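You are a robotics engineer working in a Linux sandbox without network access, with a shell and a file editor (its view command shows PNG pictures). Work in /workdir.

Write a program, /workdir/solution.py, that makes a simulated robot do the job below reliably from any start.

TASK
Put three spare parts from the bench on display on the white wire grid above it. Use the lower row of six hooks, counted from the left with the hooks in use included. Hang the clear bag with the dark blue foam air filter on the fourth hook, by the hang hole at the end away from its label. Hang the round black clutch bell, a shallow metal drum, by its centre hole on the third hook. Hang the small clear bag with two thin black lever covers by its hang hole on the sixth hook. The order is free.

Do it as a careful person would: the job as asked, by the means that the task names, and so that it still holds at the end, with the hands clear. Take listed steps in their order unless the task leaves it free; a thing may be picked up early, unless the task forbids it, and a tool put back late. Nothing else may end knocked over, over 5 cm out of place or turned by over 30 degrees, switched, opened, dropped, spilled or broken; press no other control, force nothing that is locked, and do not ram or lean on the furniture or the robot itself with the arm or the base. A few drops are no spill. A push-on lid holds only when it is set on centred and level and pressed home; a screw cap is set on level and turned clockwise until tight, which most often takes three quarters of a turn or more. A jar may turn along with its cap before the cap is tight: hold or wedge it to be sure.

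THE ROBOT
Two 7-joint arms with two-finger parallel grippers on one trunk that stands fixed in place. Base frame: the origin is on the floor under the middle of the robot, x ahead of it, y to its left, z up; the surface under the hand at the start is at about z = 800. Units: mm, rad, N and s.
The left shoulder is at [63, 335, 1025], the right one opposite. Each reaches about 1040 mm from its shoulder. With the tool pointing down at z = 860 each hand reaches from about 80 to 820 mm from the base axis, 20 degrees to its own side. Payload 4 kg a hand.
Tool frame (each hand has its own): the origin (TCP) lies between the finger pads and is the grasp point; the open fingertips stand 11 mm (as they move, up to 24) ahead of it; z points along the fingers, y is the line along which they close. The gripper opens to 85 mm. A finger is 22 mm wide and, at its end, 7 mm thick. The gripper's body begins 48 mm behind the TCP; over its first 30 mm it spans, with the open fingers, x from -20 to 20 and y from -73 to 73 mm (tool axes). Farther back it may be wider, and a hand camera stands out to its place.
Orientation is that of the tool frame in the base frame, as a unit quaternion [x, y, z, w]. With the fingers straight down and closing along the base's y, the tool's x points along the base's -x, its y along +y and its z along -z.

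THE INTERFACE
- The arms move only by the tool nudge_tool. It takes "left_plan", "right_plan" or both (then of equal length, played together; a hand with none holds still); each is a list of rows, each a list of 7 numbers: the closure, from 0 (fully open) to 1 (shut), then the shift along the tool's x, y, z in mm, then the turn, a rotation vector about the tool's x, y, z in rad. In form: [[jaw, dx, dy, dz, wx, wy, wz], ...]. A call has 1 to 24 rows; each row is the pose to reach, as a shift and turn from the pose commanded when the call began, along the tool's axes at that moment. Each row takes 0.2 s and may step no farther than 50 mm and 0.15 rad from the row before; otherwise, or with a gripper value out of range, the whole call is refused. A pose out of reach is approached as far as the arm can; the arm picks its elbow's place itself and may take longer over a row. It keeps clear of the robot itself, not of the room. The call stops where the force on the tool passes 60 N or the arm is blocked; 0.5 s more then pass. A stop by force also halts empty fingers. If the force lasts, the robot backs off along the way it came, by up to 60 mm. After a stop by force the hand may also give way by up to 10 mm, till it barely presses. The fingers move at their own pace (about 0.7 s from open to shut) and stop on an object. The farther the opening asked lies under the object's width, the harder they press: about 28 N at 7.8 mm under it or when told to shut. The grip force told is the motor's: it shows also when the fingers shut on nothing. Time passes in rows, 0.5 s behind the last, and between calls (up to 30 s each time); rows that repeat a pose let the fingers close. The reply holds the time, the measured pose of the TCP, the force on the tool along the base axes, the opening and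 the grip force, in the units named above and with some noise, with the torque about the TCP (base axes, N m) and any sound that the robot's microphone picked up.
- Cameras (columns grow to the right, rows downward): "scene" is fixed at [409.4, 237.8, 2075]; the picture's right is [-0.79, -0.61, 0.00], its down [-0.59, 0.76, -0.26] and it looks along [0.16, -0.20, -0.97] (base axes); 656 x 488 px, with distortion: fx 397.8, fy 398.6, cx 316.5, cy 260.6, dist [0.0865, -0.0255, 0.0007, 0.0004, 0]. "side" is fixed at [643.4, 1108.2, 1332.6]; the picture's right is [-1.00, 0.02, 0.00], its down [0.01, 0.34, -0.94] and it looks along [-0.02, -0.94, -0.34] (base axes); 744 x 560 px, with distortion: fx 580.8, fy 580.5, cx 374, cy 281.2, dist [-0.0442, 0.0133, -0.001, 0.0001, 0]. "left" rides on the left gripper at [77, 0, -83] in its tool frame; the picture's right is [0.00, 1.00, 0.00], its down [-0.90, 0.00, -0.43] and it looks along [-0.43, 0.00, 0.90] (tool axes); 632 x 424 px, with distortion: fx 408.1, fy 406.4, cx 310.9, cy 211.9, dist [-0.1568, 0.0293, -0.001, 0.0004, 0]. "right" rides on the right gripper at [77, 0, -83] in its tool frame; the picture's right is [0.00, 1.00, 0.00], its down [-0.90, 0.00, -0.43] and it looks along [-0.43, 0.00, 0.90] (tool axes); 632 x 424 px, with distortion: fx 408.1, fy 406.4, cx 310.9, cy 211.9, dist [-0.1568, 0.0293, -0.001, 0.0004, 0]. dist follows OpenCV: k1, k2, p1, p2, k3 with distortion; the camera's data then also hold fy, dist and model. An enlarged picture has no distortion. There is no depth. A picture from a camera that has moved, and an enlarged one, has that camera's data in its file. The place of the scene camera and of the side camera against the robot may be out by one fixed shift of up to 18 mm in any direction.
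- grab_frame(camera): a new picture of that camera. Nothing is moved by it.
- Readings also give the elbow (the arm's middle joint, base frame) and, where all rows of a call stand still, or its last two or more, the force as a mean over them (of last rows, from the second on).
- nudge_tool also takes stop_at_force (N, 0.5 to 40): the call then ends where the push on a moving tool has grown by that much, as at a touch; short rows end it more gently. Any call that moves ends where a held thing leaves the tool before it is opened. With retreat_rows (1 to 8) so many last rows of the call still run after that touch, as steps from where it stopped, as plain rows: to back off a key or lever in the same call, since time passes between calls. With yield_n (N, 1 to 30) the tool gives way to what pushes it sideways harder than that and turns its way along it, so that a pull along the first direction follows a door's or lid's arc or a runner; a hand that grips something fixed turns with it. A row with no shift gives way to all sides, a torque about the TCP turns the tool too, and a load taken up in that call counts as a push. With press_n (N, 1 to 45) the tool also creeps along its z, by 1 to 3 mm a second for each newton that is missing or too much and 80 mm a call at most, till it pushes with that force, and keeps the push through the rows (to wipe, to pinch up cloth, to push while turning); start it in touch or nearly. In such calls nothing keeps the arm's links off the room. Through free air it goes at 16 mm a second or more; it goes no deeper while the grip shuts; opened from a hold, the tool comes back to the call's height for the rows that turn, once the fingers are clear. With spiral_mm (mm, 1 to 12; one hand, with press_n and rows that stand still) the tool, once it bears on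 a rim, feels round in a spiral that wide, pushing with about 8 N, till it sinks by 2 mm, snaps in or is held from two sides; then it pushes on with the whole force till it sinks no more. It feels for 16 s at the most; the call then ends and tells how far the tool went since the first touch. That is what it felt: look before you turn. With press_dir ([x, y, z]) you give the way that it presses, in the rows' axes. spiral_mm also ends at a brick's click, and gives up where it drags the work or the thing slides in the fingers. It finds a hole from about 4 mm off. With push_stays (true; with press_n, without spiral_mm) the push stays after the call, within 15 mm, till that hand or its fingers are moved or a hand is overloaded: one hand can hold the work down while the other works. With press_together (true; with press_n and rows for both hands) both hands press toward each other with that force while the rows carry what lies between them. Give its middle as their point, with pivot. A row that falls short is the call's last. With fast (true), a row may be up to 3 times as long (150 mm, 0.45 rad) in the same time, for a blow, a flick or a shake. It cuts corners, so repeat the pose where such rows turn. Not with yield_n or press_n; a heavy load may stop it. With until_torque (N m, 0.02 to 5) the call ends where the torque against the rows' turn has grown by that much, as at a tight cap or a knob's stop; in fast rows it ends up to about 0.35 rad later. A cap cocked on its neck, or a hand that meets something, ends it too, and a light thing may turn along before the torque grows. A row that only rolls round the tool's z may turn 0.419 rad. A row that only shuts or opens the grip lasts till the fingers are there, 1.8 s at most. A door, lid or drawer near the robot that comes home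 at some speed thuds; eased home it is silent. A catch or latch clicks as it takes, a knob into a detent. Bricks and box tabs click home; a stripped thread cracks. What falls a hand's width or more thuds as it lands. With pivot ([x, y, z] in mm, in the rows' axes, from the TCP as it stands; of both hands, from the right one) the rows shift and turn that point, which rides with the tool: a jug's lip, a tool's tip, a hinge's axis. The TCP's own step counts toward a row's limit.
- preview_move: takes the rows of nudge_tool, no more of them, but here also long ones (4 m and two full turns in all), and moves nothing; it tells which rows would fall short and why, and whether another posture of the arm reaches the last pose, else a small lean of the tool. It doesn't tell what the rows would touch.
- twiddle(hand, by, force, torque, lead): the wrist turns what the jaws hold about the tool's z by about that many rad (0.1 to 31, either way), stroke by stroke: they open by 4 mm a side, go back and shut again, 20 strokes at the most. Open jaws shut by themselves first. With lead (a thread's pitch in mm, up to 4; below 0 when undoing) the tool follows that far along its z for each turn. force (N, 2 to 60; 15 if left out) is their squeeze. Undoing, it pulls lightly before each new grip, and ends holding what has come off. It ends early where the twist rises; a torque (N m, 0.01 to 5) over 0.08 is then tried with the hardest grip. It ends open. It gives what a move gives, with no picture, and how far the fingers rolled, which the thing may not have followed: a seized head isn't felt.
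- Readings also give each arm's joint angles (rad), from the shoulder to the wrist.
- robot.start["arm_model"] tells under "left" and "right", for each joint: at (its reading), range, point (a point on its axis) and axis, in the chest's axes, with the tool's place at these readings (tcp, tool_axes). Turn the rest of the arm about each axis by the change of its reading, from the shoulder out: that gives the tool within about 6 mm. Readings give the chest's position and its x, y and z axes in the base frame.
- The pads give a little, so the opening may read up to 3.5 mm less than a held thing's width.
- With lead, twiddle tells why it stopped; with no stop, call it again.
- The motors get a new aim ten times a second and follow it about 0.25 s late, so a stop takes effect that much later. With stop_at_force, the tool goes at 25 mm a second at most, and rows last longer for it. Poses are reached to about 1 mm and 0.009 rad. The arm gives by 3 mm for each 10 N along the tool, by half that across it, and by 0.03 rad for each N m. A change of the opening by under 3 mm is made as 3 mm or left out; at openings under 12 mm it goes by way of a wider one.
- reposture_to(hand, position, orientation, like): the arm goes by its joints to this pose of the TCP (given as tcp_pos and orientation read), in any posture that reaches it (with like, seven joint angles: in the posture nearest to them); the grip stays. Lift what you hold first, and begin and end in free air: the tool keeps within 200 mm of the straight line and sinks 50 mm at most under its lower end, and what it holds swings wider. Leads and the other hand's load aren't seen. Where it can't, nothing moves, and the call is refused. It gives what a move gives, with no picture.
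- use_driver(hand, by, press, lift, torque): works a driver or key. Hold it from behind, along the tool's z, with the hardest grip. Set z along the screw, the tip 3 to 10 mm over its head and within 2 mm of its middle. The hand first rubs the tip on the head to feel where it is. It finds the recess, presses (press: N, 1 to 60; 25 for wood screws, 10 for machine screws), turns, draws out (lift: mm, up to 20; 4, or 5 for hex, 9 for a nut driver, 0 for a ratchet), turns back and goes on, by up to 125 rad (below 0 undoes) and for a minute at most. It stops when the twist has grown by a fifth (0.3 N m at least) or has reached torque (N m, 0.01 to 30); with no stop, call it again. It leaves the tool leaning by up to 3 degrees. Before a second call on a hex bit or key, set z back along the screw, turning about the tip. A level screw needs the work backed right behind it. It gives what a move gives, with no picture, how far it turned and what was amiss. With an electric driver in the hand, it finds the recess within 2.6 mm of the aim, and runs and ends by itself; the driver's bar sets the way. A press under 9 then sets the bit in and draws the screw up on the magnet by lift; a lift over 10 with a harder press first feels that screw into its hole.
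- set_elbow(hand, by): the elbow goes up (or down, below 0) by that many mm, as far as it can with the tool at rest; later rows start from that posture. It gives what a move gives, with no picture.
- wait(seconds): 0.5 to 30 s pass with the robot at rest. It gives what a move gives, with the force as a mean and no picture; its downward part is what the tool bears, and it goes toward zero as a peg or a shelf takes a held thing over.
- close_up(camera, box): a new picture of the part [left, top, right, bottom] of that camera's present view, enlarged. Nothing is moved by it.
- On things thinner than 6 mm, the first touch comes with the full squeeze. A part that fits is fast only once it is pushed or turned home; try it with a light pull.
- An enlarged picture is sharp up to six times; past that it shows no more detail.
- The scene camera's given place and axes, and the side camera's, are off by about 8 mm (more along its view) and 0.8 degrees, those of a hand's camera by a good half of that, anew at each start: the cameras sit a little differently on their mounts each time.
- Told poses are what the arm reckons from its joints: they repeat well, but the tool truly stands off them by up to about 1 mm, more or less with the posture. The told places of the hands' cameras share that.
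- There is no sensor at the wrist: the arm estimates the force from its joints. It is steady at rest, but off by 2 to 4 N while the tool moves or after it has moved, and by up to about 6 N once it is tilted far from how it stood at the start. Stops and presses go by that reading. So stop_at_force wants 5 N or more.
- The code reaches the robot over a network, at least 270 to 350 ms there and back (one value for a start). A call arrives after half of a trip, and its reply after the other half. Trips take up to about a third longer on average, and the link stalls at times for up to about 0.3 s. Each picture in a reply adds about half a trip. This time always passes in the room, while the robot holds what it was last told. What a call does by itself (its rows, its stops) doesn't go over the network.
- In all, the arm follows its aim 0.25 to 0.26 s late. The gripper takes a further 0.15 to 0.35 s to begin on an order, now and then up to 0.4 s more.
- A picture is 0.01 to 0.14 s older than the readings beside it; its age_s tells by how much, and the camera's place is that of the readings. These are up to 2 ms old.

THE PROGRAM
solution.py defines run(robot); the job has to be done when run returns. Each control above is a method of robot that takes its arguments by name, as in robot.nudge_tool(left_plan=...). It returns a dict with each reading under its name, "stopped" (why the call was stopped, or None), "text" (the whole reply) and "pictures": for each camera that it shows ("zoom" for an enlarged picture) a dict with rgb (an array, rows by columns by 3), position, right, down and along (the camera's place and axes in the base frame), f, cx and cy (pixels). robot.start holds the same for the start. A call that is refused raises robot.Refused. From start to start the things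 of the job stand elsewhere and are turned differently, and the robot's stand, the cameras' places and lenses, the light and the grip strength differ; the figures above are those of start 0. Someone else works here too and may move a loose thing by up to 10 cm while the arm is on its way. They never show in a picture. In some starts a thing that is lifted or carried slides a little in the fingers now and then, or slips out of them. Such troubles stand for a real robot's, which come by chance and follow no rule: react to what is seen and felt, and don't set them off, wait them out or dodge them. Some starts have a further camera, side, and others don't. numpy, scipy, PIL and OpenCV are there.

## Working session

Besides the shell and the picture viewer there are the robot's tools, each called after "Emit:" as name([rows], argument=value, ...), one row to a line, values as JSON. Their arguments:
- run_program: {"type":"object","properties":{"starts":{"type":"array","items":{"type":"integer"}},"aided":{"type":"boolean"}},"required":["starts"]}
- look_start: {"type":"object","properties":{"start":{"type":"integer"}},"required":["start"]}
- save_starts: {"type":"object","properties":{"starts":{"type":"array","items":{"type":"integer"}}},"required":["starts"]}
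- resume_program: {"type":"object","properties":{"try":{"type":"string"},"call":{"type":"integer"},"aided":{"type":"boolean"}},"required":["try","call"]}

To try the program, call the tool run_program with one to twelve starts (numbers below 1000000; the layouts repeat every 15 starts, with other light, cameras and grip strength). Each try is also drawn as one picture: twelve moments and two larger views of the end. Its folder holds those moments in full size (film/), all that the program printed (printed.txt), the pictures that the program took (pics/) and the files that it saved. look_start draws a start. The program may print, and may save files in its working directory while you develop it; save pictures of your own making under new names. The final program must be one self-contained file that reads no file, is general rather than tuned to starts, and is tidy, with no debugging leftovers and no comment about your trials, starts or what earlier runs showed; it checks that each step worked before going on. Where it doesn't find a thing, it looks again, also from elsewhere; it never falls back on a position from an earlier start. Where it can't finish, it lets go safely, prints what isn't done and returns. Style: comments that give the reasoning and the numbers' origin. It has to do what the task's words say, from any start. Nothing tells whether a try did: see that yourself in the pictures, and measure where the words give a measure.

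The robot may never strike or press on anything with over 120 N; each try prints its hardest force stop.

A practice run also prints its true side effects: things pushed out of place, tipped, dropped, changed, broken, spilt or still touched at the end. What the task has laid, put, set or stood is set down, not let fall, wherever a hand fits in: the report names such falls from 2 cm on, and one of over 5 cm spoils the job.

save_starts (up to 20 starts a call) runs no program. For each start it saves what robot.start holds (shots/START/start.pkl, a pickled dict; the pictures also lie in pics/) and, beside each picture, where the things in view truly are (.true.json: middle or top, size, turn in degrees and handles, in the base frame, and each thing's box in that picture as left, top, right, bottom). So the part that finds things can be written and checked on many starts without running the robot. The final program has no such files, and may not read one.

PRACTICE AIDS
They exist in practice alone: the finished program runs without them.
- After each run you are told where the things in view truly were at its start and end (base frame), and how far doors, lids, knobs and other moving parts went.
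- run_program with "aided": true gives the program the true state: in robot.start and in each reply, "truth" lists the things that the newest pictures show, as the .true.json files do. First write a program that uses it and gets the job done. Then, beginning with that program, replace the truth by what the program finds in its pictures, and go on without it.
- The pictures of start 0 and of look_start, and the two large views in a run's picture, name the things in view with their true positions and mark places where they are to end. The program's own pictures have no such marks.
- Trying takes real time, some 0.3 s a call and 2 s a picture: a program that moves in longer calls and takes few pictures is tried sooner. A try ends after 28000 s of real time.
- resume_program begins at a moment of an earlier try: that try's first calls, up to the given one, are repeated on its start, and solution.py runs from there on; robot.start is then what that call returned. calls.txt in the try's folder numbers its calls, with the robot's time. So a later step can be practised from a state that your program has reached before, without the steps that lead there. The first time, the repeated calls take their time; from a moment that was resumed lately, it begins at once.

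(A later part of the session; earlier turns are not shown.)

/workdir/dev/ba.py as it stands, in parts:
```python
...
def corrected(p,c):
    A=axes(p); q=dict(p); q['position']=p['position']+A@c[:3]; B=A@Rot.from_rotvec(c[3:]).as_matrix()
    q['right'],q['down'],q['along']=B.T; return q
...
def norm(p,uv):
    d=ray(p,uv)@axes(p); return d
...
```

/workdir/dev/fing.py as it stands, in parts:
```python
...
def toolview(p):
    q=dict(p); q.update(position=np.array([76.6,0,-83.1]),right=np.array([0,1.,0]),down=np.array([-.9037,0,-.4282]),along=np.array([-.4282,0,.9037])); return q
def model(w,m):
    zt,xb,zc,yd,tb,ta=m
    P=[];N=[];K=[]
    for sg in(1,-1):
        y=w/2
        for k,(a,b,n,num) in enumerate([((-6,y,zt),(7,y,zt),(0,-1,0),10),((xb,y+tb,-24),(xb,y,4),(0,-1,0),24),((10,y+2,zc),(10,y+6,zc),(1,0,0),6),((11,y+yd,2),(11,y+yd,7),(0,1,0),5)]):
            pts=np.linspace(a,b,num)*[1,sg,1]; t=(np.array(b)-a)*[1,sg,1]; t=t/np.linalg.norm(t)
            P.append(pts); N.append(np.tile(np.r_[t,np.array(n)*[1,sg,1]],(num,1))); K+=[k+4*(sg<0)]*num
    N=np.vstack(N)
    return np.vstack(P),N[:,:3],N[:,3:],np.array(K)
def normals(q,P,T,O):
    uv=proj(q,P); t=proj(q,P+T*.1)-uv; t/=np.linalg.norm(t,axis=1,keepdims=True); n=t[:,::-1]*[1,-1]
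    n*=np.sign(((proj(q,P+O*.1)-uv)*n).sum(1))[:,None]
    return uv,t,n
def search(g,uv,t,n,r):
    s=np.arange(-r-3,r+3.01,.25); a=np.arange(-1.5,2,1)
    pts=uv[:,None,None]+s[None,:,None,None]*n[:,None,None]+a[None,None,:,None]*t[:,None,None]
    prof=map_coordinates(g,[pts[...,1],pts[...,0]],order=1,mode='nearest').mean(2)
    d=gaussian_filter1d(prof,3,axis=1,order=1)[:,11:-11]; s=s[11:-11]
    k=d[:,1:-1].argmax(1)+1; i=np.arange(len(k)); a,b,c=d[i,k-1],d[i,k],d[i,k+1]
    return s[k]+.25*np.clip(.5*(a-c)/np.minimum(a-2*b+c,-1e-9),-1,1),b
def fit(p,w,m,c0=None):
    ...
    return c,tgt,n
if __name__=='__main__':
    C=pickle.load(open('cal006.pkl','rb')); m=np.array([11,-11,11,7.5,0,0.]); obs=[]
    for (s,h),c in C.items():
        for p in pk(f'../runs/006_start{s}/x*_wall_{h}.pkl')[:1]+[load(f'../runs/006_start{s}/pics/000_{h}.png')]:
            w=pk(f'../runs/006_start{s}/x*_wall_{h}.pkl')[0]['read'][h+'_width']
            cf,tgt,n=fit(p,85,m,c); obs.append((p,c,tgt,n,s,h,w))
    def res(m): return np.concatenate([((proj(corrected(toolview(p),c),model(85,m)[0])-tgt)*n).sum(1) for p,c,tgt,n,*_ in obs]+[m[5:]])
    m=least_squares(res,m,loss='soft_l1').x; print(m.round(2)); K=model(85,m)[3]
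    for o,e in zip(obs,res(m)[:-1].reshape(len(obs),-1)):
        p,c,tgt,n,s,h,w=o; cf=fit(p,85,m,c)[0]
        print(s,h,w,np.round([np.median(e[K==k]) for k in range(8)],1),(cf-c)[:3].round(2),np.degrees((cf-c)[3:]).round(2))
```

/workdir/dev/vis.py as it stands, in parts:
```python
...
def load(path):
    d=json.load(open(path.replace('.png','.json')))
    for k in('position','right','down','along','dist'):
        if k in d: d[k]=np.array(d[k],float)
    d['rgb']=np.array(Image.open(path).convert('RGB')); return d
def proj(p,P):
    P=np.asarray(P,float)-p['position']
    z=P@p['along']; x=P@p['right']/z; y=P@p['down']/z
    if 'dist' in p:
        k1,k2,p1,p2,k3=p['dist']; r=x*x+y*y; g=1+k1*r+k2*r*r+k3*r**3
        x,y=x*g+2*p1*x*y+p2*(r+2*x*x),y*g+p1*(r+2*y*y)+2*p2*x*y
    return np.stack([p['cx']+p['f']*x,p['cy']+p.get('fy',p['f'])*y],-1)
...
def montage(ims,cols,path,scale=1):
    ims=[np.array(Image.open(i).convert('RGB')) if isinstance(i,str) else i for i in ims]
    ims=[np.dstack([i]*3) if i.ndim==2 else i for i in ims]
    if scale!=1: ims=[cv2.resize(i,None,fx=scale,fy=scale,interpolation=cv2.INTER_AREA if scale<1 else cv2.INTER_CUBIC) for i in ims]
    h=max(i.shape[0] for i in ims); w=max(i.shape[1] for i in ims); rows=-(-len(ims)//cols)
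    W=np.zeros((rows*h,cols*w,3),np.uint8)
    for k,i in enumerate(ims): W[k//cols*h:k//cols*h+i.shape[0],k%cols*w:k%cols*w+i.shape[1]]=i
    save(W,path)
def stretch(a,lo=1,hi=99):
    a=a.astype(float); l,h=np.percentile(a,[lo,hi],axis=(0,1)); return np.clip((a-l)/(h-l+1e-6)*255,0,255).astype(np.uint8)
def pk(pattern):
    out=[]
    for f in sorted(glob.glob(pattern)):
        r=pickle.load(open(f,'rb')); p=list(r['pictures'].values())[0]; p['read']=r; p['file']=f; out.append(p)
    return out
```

View /tmp/a.png

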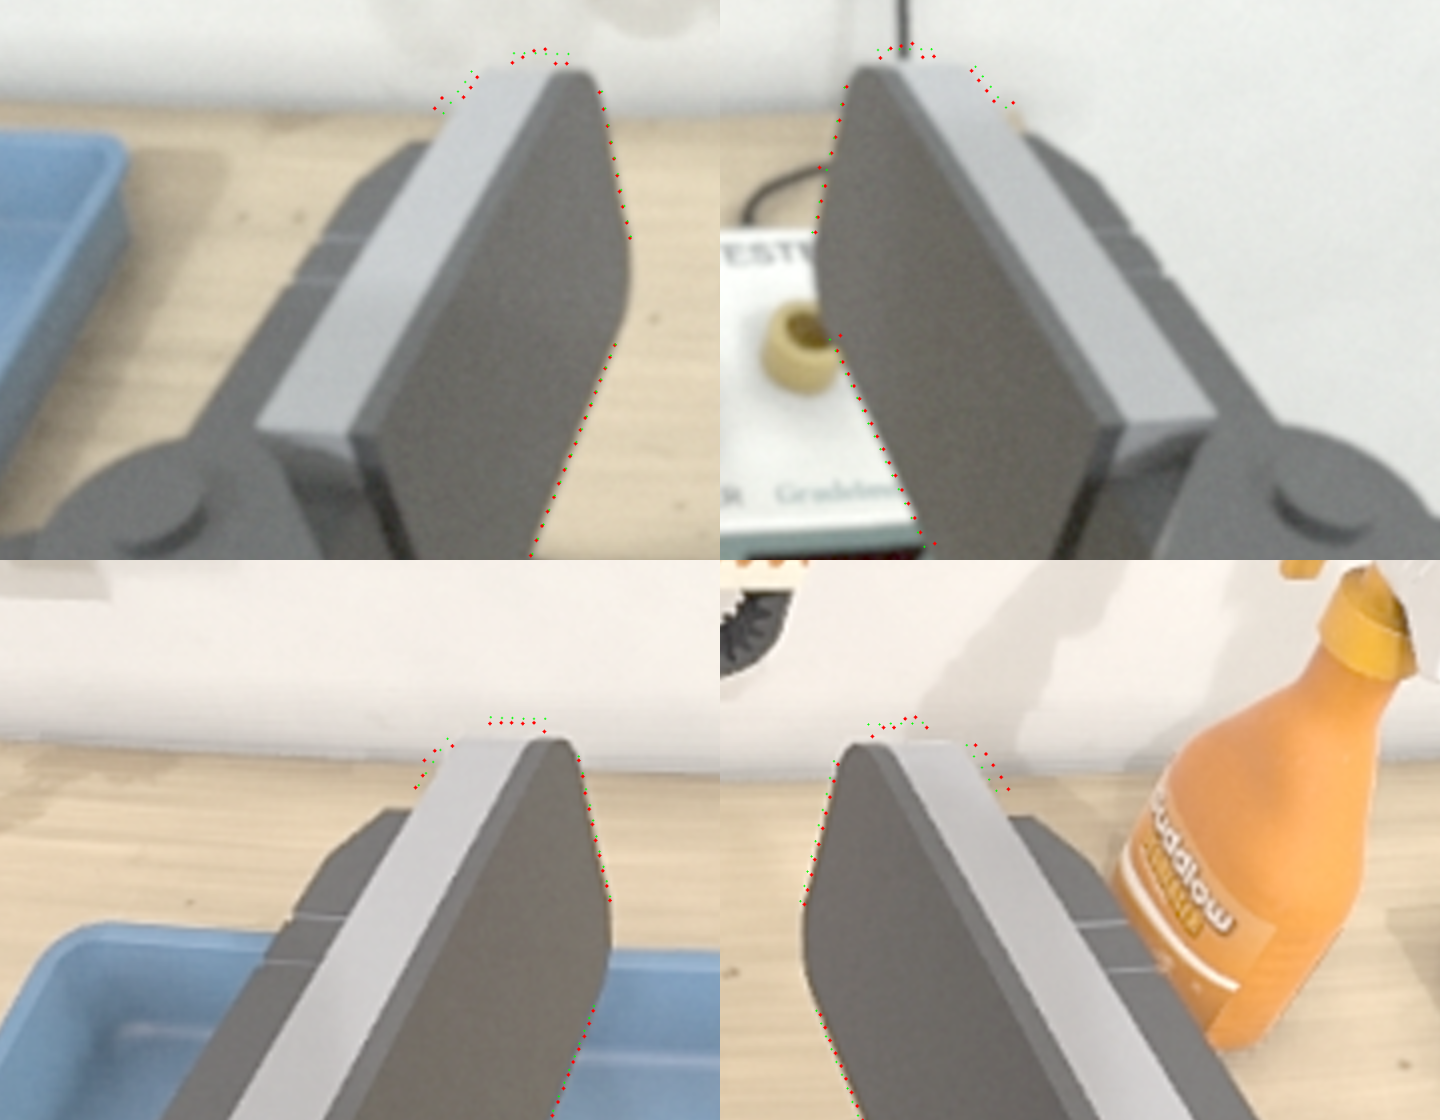

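```bash
cd /workdir/dev; python3 - <<'EOF'
s=open('fing.py').read()
a=s.index('def model'); b=s.index('def normals')
s=s[:a]+'''def model(w,m):
    zt,xb,zc,ye,yf,yg,zr,tb=m
    P=[];N=[];K=[]
    for sg in(1,-1):
        y=w/2
        for k,(a,b,n,num) in enumerate([((-6,y,zt),(6,y,zt),(0,-1,0),12),((xb,y+tb,-22),(xb,y,4),(0,-1,0),20),((9.5,y+1,zc),(9.5,y+6,zc),(1,0,0),6),
              ((11,y+ye,-24),(11,y+ye,-2),(0,-1,0),16),((11,y+yf,-24),(11,y+yf,6),(0,1,0),16),((7.5,y+yg,-23),(7.5,y+yg,-15),(0,1,0),8),((11,y+2.5,zr),(11,y+6,zr),(0,0,1),5)]):
            pts=np.linspace(a,b,num)*[1,sg,1]; t=(np.array(b)-a)*[1,sg,1]; t=t/np.linalg.norm(t)
            P.append(pts); N.append(np.tile(np.r_[t,np.array(n)*[1,sg,1]],(num,1))); K+=[k+7*(sg<0)]*num
    N=np.vstack(N)
    return np.vstack(P),N[:,:3],N[:,3:],np.array(K)
'''+s[b:s.index("if __name__")]+'''
if __name__=='__main__':
    C=pickle.load(open('cal006.pkl','rb')); m=np.array([10.8,-10.5,10,7.3,1.2,13,-26.5,0.]); 
    C[3,'right']=fit(load('../runs/006_start3/pics/000_right.png'),85,m)[0]
    for it in range(3):
        obs=[]
        for (s,h),c in C.items():
            for p in pk(f'../runs/006_start{s}/x*_wall_{h}.pkl')[:1]+pk(f'../runs/006_start{s}/x*_cal_{h}.pkl')[2:3]+[load(f'../runs/006_start{s}/pics/000_{h}.png')]:
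                w=pk(f'../runs/006_start{s}/x*_wall_{h}.pkl')[0]['read'][h+'_width']
                cf,tgt,n=fit(p,85,m,c); 
                if it==0:
                    P,T,O,K=model(85,m); uv,t,n=normals(corrected(toolview(p),cf),P,T,O); d,_=search(p['rgb'].astype(np.float32).mean(2),uv,t,n,6); tgt=uv+d[:,None]*n
                obs.append((p,c,tgt,n,s,h,w))
        keys=list(C)
        def res(x,raw=False):
            m=x[:8]; d=x[8:].reshape(-1,6); P=model(85,m)[0]
            e=np.concatenate([((proj(corrected(toolview(p),c+d[keys.index((s,h))]),P)-tgt)*n).sum(1) for p,c,tgt,n,s,h,w in obs])
            if raw: return e
            e=np.sign(e)*np.sqrt(np.log1p((e/.3)**2))*.3
            sg=np.array([[.4,.4,1,.0015,.0015,.002]])*np.array([[20 if k==(3,'right') else 1] for k in keys])
            return np.r_[e,(d/sg).ravel()]
        x=np.r_[m,np.zeros(48)]; sc=np.r_[np.ones(8),np.tile([1,1,1,.01,.01,.01],8)]
        x=least_squares(res,x,x_scale=sc).x; m=x[:8]; print(m.round(2)); K=model(85,m)[3]
    for o,e in zip(obs,res(x,True).reshape(len(obs),-1)):
        p,c,tgt,n,s,h,w=o; cf=fit(p,85,m,c)[0]
        print(s,h[0],np.round([np.median(e[K==k]) for k in range(14)],1),(cf-c)[:3].round(2),np.degrees((cf-c)[3:]).round(2))
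'''
open('fing.py','w').write(s)
EOF
python3 -c "
import numpy as np; np.set_printoptions(linewidth=200,suppress=True)
exec(open('fing.py').read())"
```

```text
[ 11.03 -10.76   9.79   6.59   1.5   13.02 -26.31  -0.05]
[ 10.99 -10.75   9.76   6.59   1.51  13.02 -26.35  -0.05]
[ 10.99 -10.75   9.76   6.59   1.51  13.02 -26.35  -0.05]
0 l [ 0.   0.1  2.1  0.   0.  -0.1 -0.1  0.  -0.1 -0.2 -0.   0.   0.3 -0.1] [-0.07  0.04 -1.1 ] [-0.08  0.03  0.06]
0 l [ 0.   0.1 -0.  -0.   0.  -0.1  0.   0.   0.   0.1 -0.  -0.   0.2 -0.2] [-0.02  0.04 -1.07] [-0.07  0.01  0.07]
0 l [-0.1 -0.1 -0.2 -0.   0.1 -0.   0.1  0.2  0.1 -0.2  0.1 -0.   0.1  0.1] [-0.15 -0.11 -1.03] [-0.16  0.08  0.03]
0 r [-0.1 -0.1  0.4 -0.  -0.1 -0.   0.1  0.  -0.   0.1 -0.  -0.1 -0.  -0. ] [-0.5  -0.13  0.13] [-0.02  0.1  -0.15]
0 r [ 0.   0.   0.2  0.1 -0.2 -0.1  0.1 -0.1 -0.1 -0.2 -0.2  0.1  0.2 -0.1] [-0.53 -0.17  0.13] [-0.05  0.11 -0.15]
0 r [-0.2 -0.3 -1.1 -0.1  0.1 -0.   0.1  0.1  0.1 -0.2  0.1 -0.2 -0.1 -0. ] [-0.46 -0.23  0.15] [-0.09  0.11 -0.14]
3 l [-0.  -0.1  1.8 -0.1 -0.  -0.1  0.  -0.  -0.1 -0.1  0.  -0.1  0.1 -0.1] [-0.2  -0.06  0.47] [-0.07  0.03  0.01]
3 l [ 0.  -0.1  0.2 -0.  -0.1 -0.1  0.1  0.   0.  -0.   0.  -0.1  0.1 -0.1] [-0.29 -0.04  0.5 ] [-0.05  0.07 -0.02]
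3 l [-0.  -0.1 -0.1  0.  -0.1 -0.1  0.2  0.1 -0.  -0.2 -0.  -0.1  0.1  0.1] [-0.24 -0.15  0.54] [-0.13  0.05  0.01]
3 r [-0.   0.1  0.1  0.   0.2  0.2  0.2  0.1  0.2  1.5  0.2  0.1  0.1 -0.1] [-0.36 -0.55  0.44] [-0.33  0.15 -0.05]
3 r [ 0.1  0.2  0.   0.   0.2  0.2 -0.1  0.2  0.2 -0.1  0.1  0.1  0.2 -0.2] [-0.46 -0.54  0.46] [-0.33  0.19 -0.05]
3 r [ 0.1  0.1 -0.1  0.2  0.1 -0.2  0.   0.   0.  -0.2 -0.   0.2  0.3 -0.1] [-0.5  -0.55  0.43] [-0.34  0.19 -0.05]
6 l [ 0.   0.   0.2  0.  -0.  -0.1  0.1 -0.  -0.1 -0.3 -0.  -0.  -0.  -0. ] [-0.34  0.03 -0.94] [-0.07  0.08  0.06]
6 l [-0.   0.   0.4  0.  -0.1 -0.  -0.   0.1  0.  -0.1 -0.   0.   0.2 -0.1] [-0.41  0.01 -0.95] [-0.08  0.11  0.05]
6 l [-0.1 -0.1 -0.2 -0.  -0.   0.  -0.1  0.1  0.1 -0.2 -0.  -0.   0.1  1. ] [-0.35 -0.1  -0.9 ] [-0.15  0.1   0.08]
6 r [-0.1  0.2  0.1  0.1  0.1  0.3 -0.   0.1  0.1 -0.   0.1  0.1  0.1  0.1] [-0.27 -0.16  0.66] [-0.12  0.11  0.01]
6 r [ 0.   0.1 -0.   0.1  0.1  0.4 -0.2  0.2  0.2 -0.1  0.1  0.1  0.2 -0.2] [-0.32 -0.06  0.66] [-0.07  0.13 -0.  ]
6 r [ 0.1  0.  -0.2  0.2  0.1  0.3  0.1  0.   0.1 -0.3 -0.   0.2  0.2  0. ] [-0.32 -0.17  0.67] [-0.13  0.12 -0.02]
8 l [-0.2 -0.2  1.1 -0.1 -0.2 -0.2  0.1 -0.  -0.2  0.5 -0.2 -0.1 -0.2 -0. ] [-0.35  0.02  0.83] [ 0.03  0.1  -0.02]
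8 l [-0.1 -0.1  0.1 -0.  -0.2 -0.2  0.1  0.  -0.1 -0.  -0.1 -0.1 -0.2 -0.1] [-0.36  0.01  0.88] [ 0.01  0.1  -0.02]
8 l [-0.2 -0.2 -0.1 -0.1 -0.2 -0.2  0.2 -0.1 -0.   0.1 -0.1 -0.1 -0.2  0. ] [-0.29 -0.07  0.89] [-0.05  0.08 -0.  ]
8 r [-0.1 -0.1  0.1 -0.   0.1 -0.  -0.1 -0.   0.   0.3  0.   0.  -0.2  0.1] [-0.08  0.14  0.38] [-0.01  0.04  0.04]
8 r [ 0.   0.   0.   0.   0.  -0.  -0.1  0.   0.1  0.1 -0.   0.  -0.2 -0. ] [-0.02  0.15  0.4 ] [-0.01  0.02  0.05]
8 r [ 0.1  0.  -0.1  0.1 -0.  -0.2  0.  -0.  -0.2  0.1 -0.1  0.1 -0.1  0. ] [-0.16  0.09  0.41] [-0.05  0.06  0.03]
```

```bash
mkdir -p /workdir/src; cd /workdir/src; cat > 10_head.py <<'EOF'
"""Hang three spare parts from the bench on the lower hooks of the wire grid.

Everything is seen with the hand cameras. Each is first calibrated against its
own fingers. Parts and hooks are then found by fitting their known shapes to
the pictures, and a hole is led along the measured wire of its hook.

Units are mm and rad. A pose is a 4x4 matrix.
"""
import math

import cv2
import numpy as np
from scipy.ndimage import gaussian_filter1d, map_coordinates
from scipy.optimize import least_squares
from scipy.spatial.transform import Rotation

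DEG = math.pi / 180
X, Y, Z = np.eye(3)
inv = np.linalg.inv


class Trouble(Exception):
    """A step did not work out."""


# ------------------------------------------------------------------ geometry

def pose(position=(0, 0, 0), axes=np.eye(3)):
    matrix = np.eye(4)
    matrix[:3, :3], matrix[:3, 3] = axes, position
    return matrix


def turn(rotvec):
    return Rotation.from_rotvec(rotvec).as_matrix()


def rotvec_of(matrix):
    return Rotation.from_matrix(matrix[:3, :3]).as_rotvec()


def twist(six):
    """The pose for a shift and a rotation vector."""
    return pose(six[:3], turn(six[3:]))


def place(matrix, points):
    return np.asarray(points, float) @ matrix[:3, :3].T + matrix[:3, 3]


def unit(vectors):
    vectors = np.asarray(vectors, float)
    return vectors / np.linalg.norm(vectors, axis=-1, keepdims=True)


def wrap(angle):
    return (angle + math.pi) % (2 * math.pi) - math.pi


def attitude(heading, pitch=0.0):
    """Tool axes: fingers down and the camera toward `heading`, then raised toward it by `pitch`."""
    return turn(Z * heading) @ turn(-Y * pitch) @ np.diag([1.0, -1.0, -1.0])


def heading_of(matrix):
    return math.atan2(matrix[1, 0], matrix[0, 0])


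def gap(a, b):
    """Distance and angle between two poses."""
    return np.linalg.norm(a[:3, 3] - b[:3, 3]), np.linalg.norm(rotvec_of(inv(a) @ b))


EOF
cat > 20_view.py <<'EOF'
# ------------------------------------------------------------------ pictures

def told_pose(picture):
    axes = np.column_stack([picture[key] for key in ("right", "down", "along")])
    return pose(picture["position"], Rotation.from_matrix(axes).as_matrix())


class View:
    """A picture with its lens and the pose of its camera."""

    def __init__(self, picture, camera):
        self.picture, self.camera = picture, camera
        self.rgb = np.asarray(picture["rgb"], np.float32)
        self.grey = self.rgb.mean(axis=2)
        self.focal = np.array([picture["f"], picture.get("fy", picture["f"])])
        self.middle = np.array([picture["cx"], picture["cy"]])
        self.dist = np.array(picture.get("dist", np.zeros(5)), float)
        self.size = np.array(self.grey.shape[::-1])

    @property
    def eye(self):
        return self.camera[:3, 3]

    def project(self, points):
        local = (np.asarray(points, float) - self.eye) @ self.camera[:3, :3]
        depth = np.maximum(local[..., 2], 1e-3)
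        # The lens formula folds back far outside the picture, hence the clip.
        x, y = (np.clip(local[..., k] / depth, -1.5, 1.5) for k in (0, 1))
        k1, k2, p1, p2, k3 = self.dist
        r2 = x * x + y * y
        gain = 1 + r2 * (k1 + r2 * (k2 + r2 * k3))
        bent = (x * gain + 2 * p1 * x * y + p2 * (r2 + 2 * x * x),
                y * gain + 2 * p2 * x * y + p1 * (r2 + 2 * y * y))
        return np.stack(bent, axis=-1) * self.focal + self.middle

    def rays(self, pixels):
        flat = (np.asarray(pixels, float).reshape(-1, 1, 2) - self.middle) / self.focal
        flat = cv2.undistortPointsIter(flat, np.eye(3), self.dist, None, None,
                                       (cv2.TERM_CRITERIA_COUNT, 20, 0)).reshape(-1, 2)
        return unit(np.column_stack([flat, np.ones(len(flat))])) @ self.camera[:3, :3].T

    def inside(self, pixels, margin=3):
        return ((pixels >= margin) & (pixels <= self.size - 1 - margin)).all(axis=-1)

    def flatten(self, plane, xs, ys):
        """The picture as laid onto a plane's x (rows) and y (columns), and where it is covered."""
        grid = np.stack(np.meshgrid(xs, ys, [0.0], indexing="ij"), axis=-1)[:, :, 0]
        pixels = self.project(place(plane, grid)).astype(np.float32)
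        image = cv2.remap(self.rgb, pixels[..., 0], pixels[..., 1], cv2.INTER_LINEAR,
                          borderMode=cv2.BORDER_REPLICATE)
        return image, self.inside(pixels)


def sample(image, pixels):
    return map_coordinates(image, [pixels[..., 1], pixels[..., 0]], order=1, mode="nearest")


class Outline:
    """Points on the lines of a shape, each with the line's direction and its brighter side."""

    def __init__(self, points, along, bright):
        self.points, self.along, self.bright = (np.asarray(a, float) for a in (points, along, bright))

    @classmethod
    def line(cls, start, end, bright, count):
        return cls(np.linspace(start, end, count), [unit(np.subtract(end, start))] * count,
                   [bright] * count)

    @classmethod
    def join(cls, parts):
        return cls(*(np.vstack([getattr(part, key) for part in parts])
                     for key in ("points", "along", "bright")))

    def only(self, keep):
        return Outline(self.points[keep], self.along[keep], self.bright[keep])

    def mirrored(self):
        flip = np.array([1, -1, 1])
        return Outline.join([self, Outline(self.points * flip, self.along * flip, self.bright * flip)])

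    def seen(self, view, where):
        """Pixels, with the directions along the line and across it, for the shape at `where`."""
        pixels = view.project(place(where, self.points))
        along = unit(view.project(place(where, self.points + 0.1 * self.along)) - pixels + 1e-12)
        across = along[:, ::-1] * [1, -1]
        side = view.project(place(where, self.points + 0.1 * self.bright)) - pixels
        return pixels, along, across * np.where((side * across).sum(axis=1) < 0, -1, 1)[:, None]


def profiles(image, pixels, along, across, offsets, spread=1.5):
    """Brightness across a line at each of its points, averaged a little along it."""
    spots = (pixels[:, None, None] + offsets[None, :, None, None] * across[:, None, None]
             + np.linspace(-spread, spread, 4)[None, None, :, None] * along[:, None, None])
    return sample(image, spots).mean(axis=2)


def peaks(response, offsets):
    """Place (between the samples) and height of each row's greatest value."""
    rows = np.arange(len(response))
    best = response[:, 1:-1].argmax(axis=1) + 1
    before, top, after = (response[rows, best + k] for k in (-1, 0, 1))
    shift = np.clip(0.5 * (before - after) / np.minimum(before - 2 * top + after, -1e-9), -1, 1)
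    return offsets[best] + shift * (offsets[1] - offsets[0]), top


def find_steps(image, pixels, along, across, reach):
    """Offset of the sharpest step from dark to bright within `reach` pixels."""
    offsets = np.arange(-reach - 3, reach + 3.01, 0.25)
    slope = gaussian_filter1d(profiles(image, pixels, along, across, offsets), 3.5, axis=1, order=1)
    return peaks(slope[:, 12:-12], offsets[12:-12])[0]


# One open finger in the tool frame, measured in close pictures: the end and the far edge
# of its pad, its tip, the three borders of its light grey side and the back of its body.
FINGERS = Outline.join([
    Outline.line((-6, 42.5, 11), (6, 42.5, 11), -Y, 12),
    Outline.line((-10.75, 42.45, -22), (-10.75, 42.5, 4), -Y, 20),
    Outline.line((9.5, 43.5, 9.76), (9.5, 48.5, 9.76), X, 6),
    Outline.line((11, 49.1, -24), (11, 49.1, -2), -Y, 16),
    Outline.line((11, 44.0, -24), (11, 44.0, 6), Y, 16),
    Outline.line((11, 45, -26.35), (11, 48.5, -26.35), Z, 5),
    Outline.line((7.5, 55.5, -23), (7.5, 55.5, -15), Y, 8),
]).mirrored()


def calibrate(picture, told_mount):
    """The camera's true pose on the tool, from the open fingers; also the share of their edges met."""
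    view = View(picture, told_mount)
    pixels, _, across = FINGERS.seen(view, np.eye(4))
    shade = cv2.GaussianBlur(np.log(view.grey + 15), (0, 0), 1.2)
    # The camera sits within some 12 mm sideways and 24 mm along its view of the told place.
    shifts = np.stack(np.meshgrid(*[np.arange(-12, 12.1, 0.75)] * 2, np.arange(-24, 25, 2.0)), -1)
    shifts = shifts.reshape(-1, 3)
    spots = view.project(FINGERS.points[::2] - (shifts @ told_mount[:3, :3].T)[:, None])
    contrast = sample(shade, spots + 2.5 * across[::2]) - sample(shade, spots - 2.5 * across[::2])
    offset = np.r_[shifts[np.clip(contrast, -0.5, 0.5).mean(axis=1).argmax()], 0, 0, 0]
    for reach in (5, 3, 2):
        view.camera = told_mount @ twist(offset)
        pixels, along, across = FINGERS.seen(view, np.eye(4))
        found = pixels + across * find_steps(view.grey, pixels, along, across, reach)[:, None]

        def misfit(six):
            view.camera = told_mount @ twist(six)
            error = ((view.project(FINGERS.points) - found) * across).sum(axis=1)
            return np.r_[error / 0.25, six / [8, 8, 12, 0.01, 0.01, 0.01]]

        fit = least_squares(misfit, offset, loss="cauchy", x_scale=[1, 1, 1, 0.01, 0.01, 0.01])
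        offset = fit.x
    return told_mount @ twist(offset), np.mean(np.abs(fit.fun[:-6]) < 2.5)


EOF
cd /workdir/dev; cat > use.py <<'EOF'
import glob, os, sys, time
exec(''.join(open(f).read() for f in sorted(glob.glob('/workdir/src/[1-4]*.py'))))
from vis import load, pk, montage, save, stretch
import pickle, json
np.set_printoptions(linewidth=200,suppress=True,precision=2)
def toolpose(r,h): return pose(r[h+'_tcp_pos'],Rotation.from_quat(r[h+'_orientation']).as_matrix())
NOM=pose([76.6,0,-83.1],Rotation.from_matrix(np.array([[0,1,0],[-.9037,0,-.4282],[-.4282,0,.9037]]).T).as_matrix())
_c={}
def mount(run,h):
    if (run,h) not in _c: _c[run,h]=calibrate(load(f'{run}/pics/000_{h}.png'),NOM)[0]
    return _c[run,h]
def views(run,name,h):
    out=[]
    for p in pk(f'{run}/x*_{name}.pkl'):
        v=View(p,told_pose(p)@inv(NOM)@mount(run,h)); v.tool=told_pose(p)@inv(NOM); v.read=p['read']; out.append(v)
    return out
def u8(a): return np.clip(a,0,255).astype(np.uint8)
def tpose(t): return pose(t['centre'],turn(Z*(t['yaw']+90)*DEG))
def tr(r,name): return [x for x in r['truth'] if x['name'].startswith(name)][0]
def dots(v,pts,S=2,col=(255,0,0),im=None,r=1):
    if im is None: im=cv2.resize(u8(v.rgb),None,fx=S,fy=S,interpolation=cv2.INTER_CUBIC)
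    for u in np.reshape(pts,(-1,2)): cv2.circle(im,tuple(int(k) for k in (u+.5)*S),r,col,-1)
    return im
EOF
cat > /tmp/t.py <<'EOF'
exec(open('/workdir/dev/use.py').read())
for i in range(15):
    s=pickle.load(open(f'/workdir/shots/{i}/start.pkl','rb')); o=[]
    for h in('left','right'):
        m=inv(toolpose(s,h))@told_pose(s['pictures'][h]); t=time.time(); c,q=calibrate(s['pictures'][h],NOM); d=inv(NOM)@c
        o+=[m[:3,3],rotvec_of(inv(NOM)@m)/DEG,d[:3,3],rotvec_of(d)/DEG,round(q,2)]
    print(i,*o[:5],'|',*o[7:],round(time.time()-t,2))
out=[]
for nm,h,key,L in(('filter','left','air',110),('lever','right','lever',72)):
  for s in(0,3,6,8):
    run=f'/workdir/runs/006_start{s}'; v=views(run,nm+'_near',h)[0]; T=tpose(tr(v.read,key))
    out.append(u8(v.flatten(T,np.arange(L+10,L-70,-.25),np.arange(65,-65,-.25))[0]))
montage(out,4,'/tmp/a.png',.9)
EOF
python3 /tmp/t.py
```

```text
Traceback (most recent call last):
  File "/tmp/t.py", line 1, in <module>
    exec(open('/workdir/dev/use.py').read())
    ~~~~^^^^^^^^^^^^^^^^^^^^^^^^^^^^^^^^^^^^
  File "<string>", line 3, in <module>
ModuleNotFoundError: No module named 'vis'
```

View /tmp/a.png

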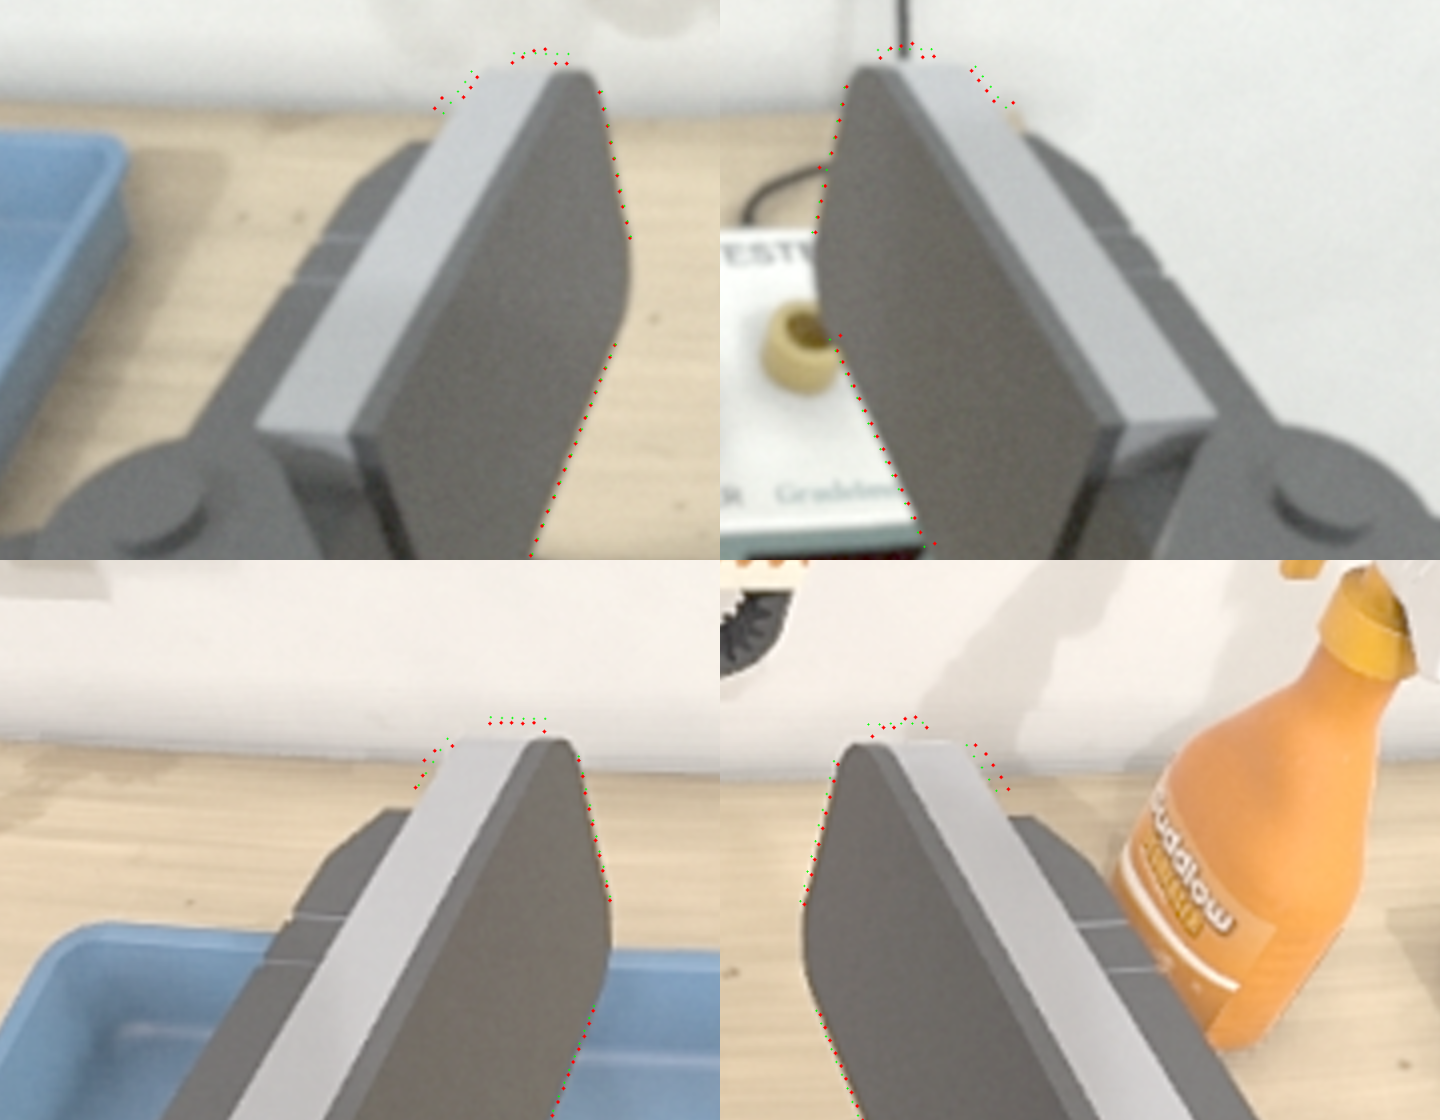

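```bash
cd /workdir/dev; sed -i 's|^from vis import|sys.path.insert(0,"/workdir/dev")\nfrom vis import|' use.py; python3 /tmp/t.py
```

```text
0 [ 76.6   -0.05 -83.  ] [-0.    0.02 -0.01] [ 1.99  1.3  -5.59] [ 0.57  0.47 -0.17] 0.98 | [ 1.17 -1.34 10.16] [ 0.11  0.36 -0.27] 0.9 0.23
1 [ 76.47  -0.24 -83.21] [-0.11  0.03 -0.03] [-1.32  1.83  6.65] [-0.2   0.05  0.16] 0.94 | [0.17 1.21 2.17] [ 0.44  0.03 -0.03] 0.94 0.23
2 [ 76.83   0.17 -83.45] [-0.05 -0.06 -0.06] [ 0.41 -0.63  8.36] [-0.2   0.03 -0.01] 0.9 | [-0.25  0.86 -5.73] [-0.05 -0.12 -0.39] 0.98 0.25
3 [ 76.7   0.  -83. ] [-0.16 -0.02  0.  ] [3.21 3.69 4.56] [-0.26 -0.03  0.15] 0.99 | [  0.68   3.31 -10.73] [ 0.07  0.66 -0.63] 0.97 0.24
4 [ 76.73   0.2  -83.05] [-0.11 -0.1   0.03] [ 1.53 -2.79  8.67] [-0.1   0.03  0.07] 0.89 | [-3.38 -1.92 -2.38] [-0.06  0.07  0.08] 0.93 0.24
5 [ 77.07   0.   -83.05] [-0.19  0.04  0.03] [ 4.82 -0.09  3.34] [-0.04  0.15  0.16] 0.93 | [-0.84 -2.53  2.45] [-0.69  0.14  0.16] 0.94 0.35
6 [ 76.7   0.1 -83.1] [-0.08 -0.04  0.08] [2.03 3.64 4.16] [ 0.11 -0.03  0.22] 0.98 | [-2.89  5.31  2.91] [-0.21  0.06  0.12] 0.99 0.25
7 [ 76.9    0.26 -83.2 ] [-0.11  0.09 -0.05] [ 2.05 -2.43  4.27] [ 0.11 -0.27 -0.28] 0.9 | [ 2.42 -1.4   7.1 ] [-0.2   0.05 -0.26] 0.89 0.25
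8 [ 76.6   -0.15 -83.1 ] [-0.17  0.04 -0.09] [-1.29 -2.08  4.76] [-0.13 -0.2  -0.22] 0.93 | [-3.71 -6.37 -6.75] [-0.2   0.69 -0.09] 0.96 0.24
9 [ 76.83  -0.12 -83.15] [-0.08 -0.07  0.04] [-3.96  5.46  9.13] [-0.14 -0.15 -0.6 ] 0.92 | [-0.26 -2.44 -0.45] [0.23 0.37 0.19] 0.95 0.34
10 [ 78.5   0.2 -82.5] [-0.15 -0.01  0.09] [-0.13  5.52  4.7 ] [0.31 0.24 0.06] 0.96 | [-2.48 -6.3   4.97] [-0.18 -0.    0.36] 0.87 0.25
11 [ 76.83   0.01 -82.95] [-0.15 -0.01 -0.02] [ 0.87  0.42 -3.34] [-0.19  0.06 -0.09] 0.98 | [-3.28  0.21  2.37] [-0.07  0.13 -0.32] 0.94 0.24
12 [ 77.    -0.05 -83.2 ] [-0.19  0.08 -0.  ] [ 0.5  -0.54 -0.26] [ 0.38 -0.44 -0.19] 0.95 | [-4.87 -3.71 -5.11] [-0.3  -0.49 -0.1 ] 0.96 0.24
13 [ 76.87  -0.25 -83.35] [-0.2   0.08  0.01] [0.03 1.67 1.63] [0.04 0.1  0.15] 0.98 | [ 2.44 -2.68  0.61] [-0.26 -0.1  -0.08] 0.93 0.38
14 [ 76.6   -0.22 -83.2 ] [-0.1   0.11 -0.04] [-2.32  4.87 -2.41] [-0.29 -0.08 -0.26] 0.98 | [ 1.17 -0.53 -5.46] [0.37 0.4  0.09] 0.99 0.23
```

View /tmp/a.png

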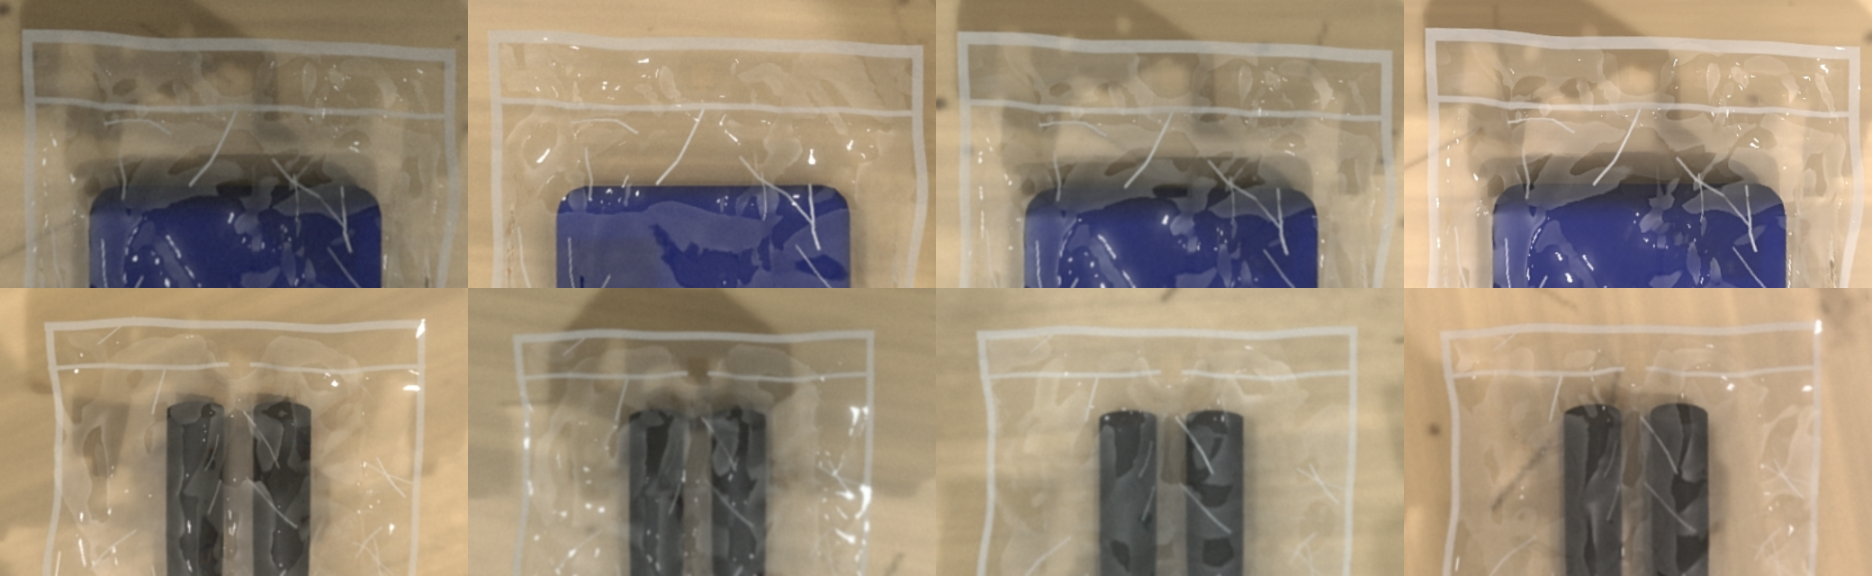

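```bash
cd /workdir/dev; cat > /tmp/t.py <<'EOF'
exec(open('/workdir/dev/use.py').read())
out=[]
for s in(3,8):
    run=f'/workdir/runs/006_start{s}'
    for nm in('lever_top','lever_near'):
        v=views(run,nm,'right')[0]; t=tr(v.read,'lever'); T=tpose(t)
        print(s,nm,t['centre'],t['yaw'],v.read['right_tcp_pos'],v.read['right_orientation'],v.tool[:3,3],v.picture['age_s'],v.read['right_joint angles'],v.read['right_width'])
        c=np.array([[72.5,50,0],[72.5,-50,0],[-72.5,-50,0],[-72.5,50,0]])
        im=dots(v,v.project(place(T,c)),S=1,r=2); im=dots(v,v.project(place(v.tool,FINGERS.points)),S=1,im=im,col=(0,255,0),r=0)
        out.append(im)
montage(out,2,'/tmp/a.png',1.3)
EOF
python3 /tmp/t.py
```

```text
3 lever_top [383.0, 54.0, 808.0] -81.0 [364.3, 50.8, 963.0] [0.982, 0.075, 0.174, -0.014] [363.32  51.88 955.92] 0.037 [1.651, 0.435, 0.824, 1.787, -0.106, 0.789, -0.7] 85.2
3 lever_near [383.0, 54.0, 808.0] -81.0 [391.9, 56.6, 852.8] [0.997, 0.082, 0.001, 0.001] [389.58  56.29 846.21] 0.048 [1.19, 0.712, 0.548, 1.576, -0.422, 0.974, -0.347] 85.2
8 lever_top [430.0, 44.0, 808.0] 169.0 [434.1, 62.4, 962.9] [-0.627, 0.759, -0.108, -0.135] [434.11  61.77 963.29] 0.036 [1.251, 1.023, 1.124, 0.857, -0.606, 1.854, -2.213] 85.1
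8 lever_near [430.0, 44.0, 808.0] 169.0 [427.2, 34.2, 853.3] [-0.634, 0.773, -0.001, 0.0] [427.57  33.14 854.18] 0.046 [1.372, 0.922, 1.114, 1.555, -0.86, 1.222, -1.871] 85.1
```

View /tmp/a.png

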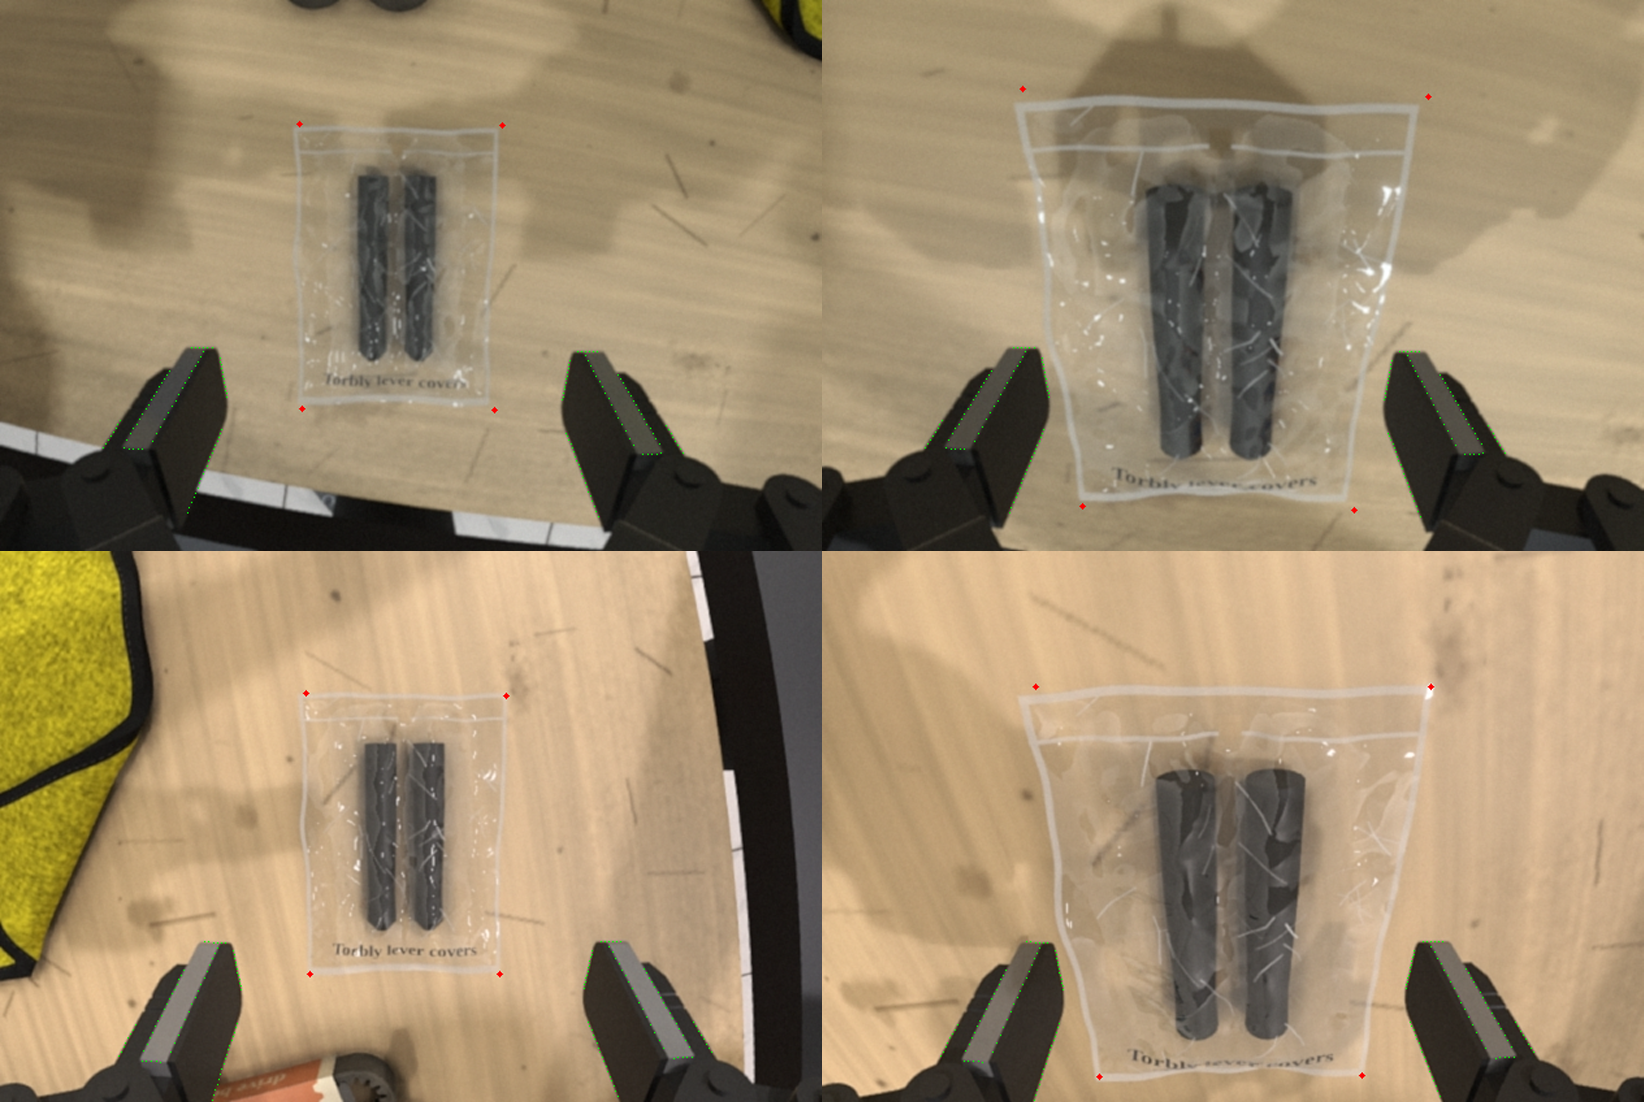

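```bash
cd /workdir/dev; python3 - <<'EOF'
s=open('use.py').read()
a=s.index('_c={}'); b=s.index('def u8')
s=s[:a]+'''_c={}
def mount(run,h):
    if (run,h) not in _c:
        ps=[p for p in pk(f'{run}/x*.pkl') if 'dist' in p and np.linalg.norm(p['position']-p['read'][h+'_tcp_pos'])<135 and p['rgb'].shape[0]==424]
        ms=np.array([inv(toolpose(p['read'],h))@told_pose(p) for p in ps])
        told=pose(np.median(ms[:,:3,3],0),Rotation.from_matrix(ms[:,:3,:3]).mean().as_matrix())
        _c[run,h]=told,calibrate(load(f'{run}/pics/000_{h}.png'),told)[0]
    return _c[run,h]
def views(run,name,h):
    out=[]; told,true=mount(run,h)
    for p in pk(f'{run}/x*_{name}.pkl'):
        v=View(p,told_pose(p)@inv(told)@true); v.tool=told_pose(p)@inv(told); v.read=p['read']; v.opening=p['read'][h+'_width']; out.append(v)
    return out
'''+s[b:]
open('use.py','w').write(s)
EOF
cat > /tmp/t.py <<'EOF'
exec(open('/workdir/dev/use.py').read())
out=[]
for s in(0,6):
  run=f'/workdir/runs/006_start{s}'
  for h,key in(('left','fourth'),('right','sixth')):
    vs=views(run,'hook_'+h,h); c=np.array(tr(vs[0].read,key)['top'])
    for v in vs[1:3]:
        P=pose(c,np.column_stack([Z,X,Y]))
        im=stretch(v.flatten(P,np.arange(30,-20,-1/6),np.arange(-80,70,1/6))[0])
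        for x in range(-80,70,10): cv2.line(im,((x+80)*6,290),((x+80)*6,300),(255,0,0),1)
        for z in range(-20,30,10): cv2.line(im,(0,(30-z)*6),(20,(30-z)*6),(255,0,0),1)
        cv2.circle(im,(480,180),2,(255,0,0),-1); cv2.circle(im,(180,180),2,(255,0,0),-1)
        out.append(im)
montage(out,2,'/tmp/a.png')
EOF
python3 /tmp/t.py
```

```text
(no output)
```

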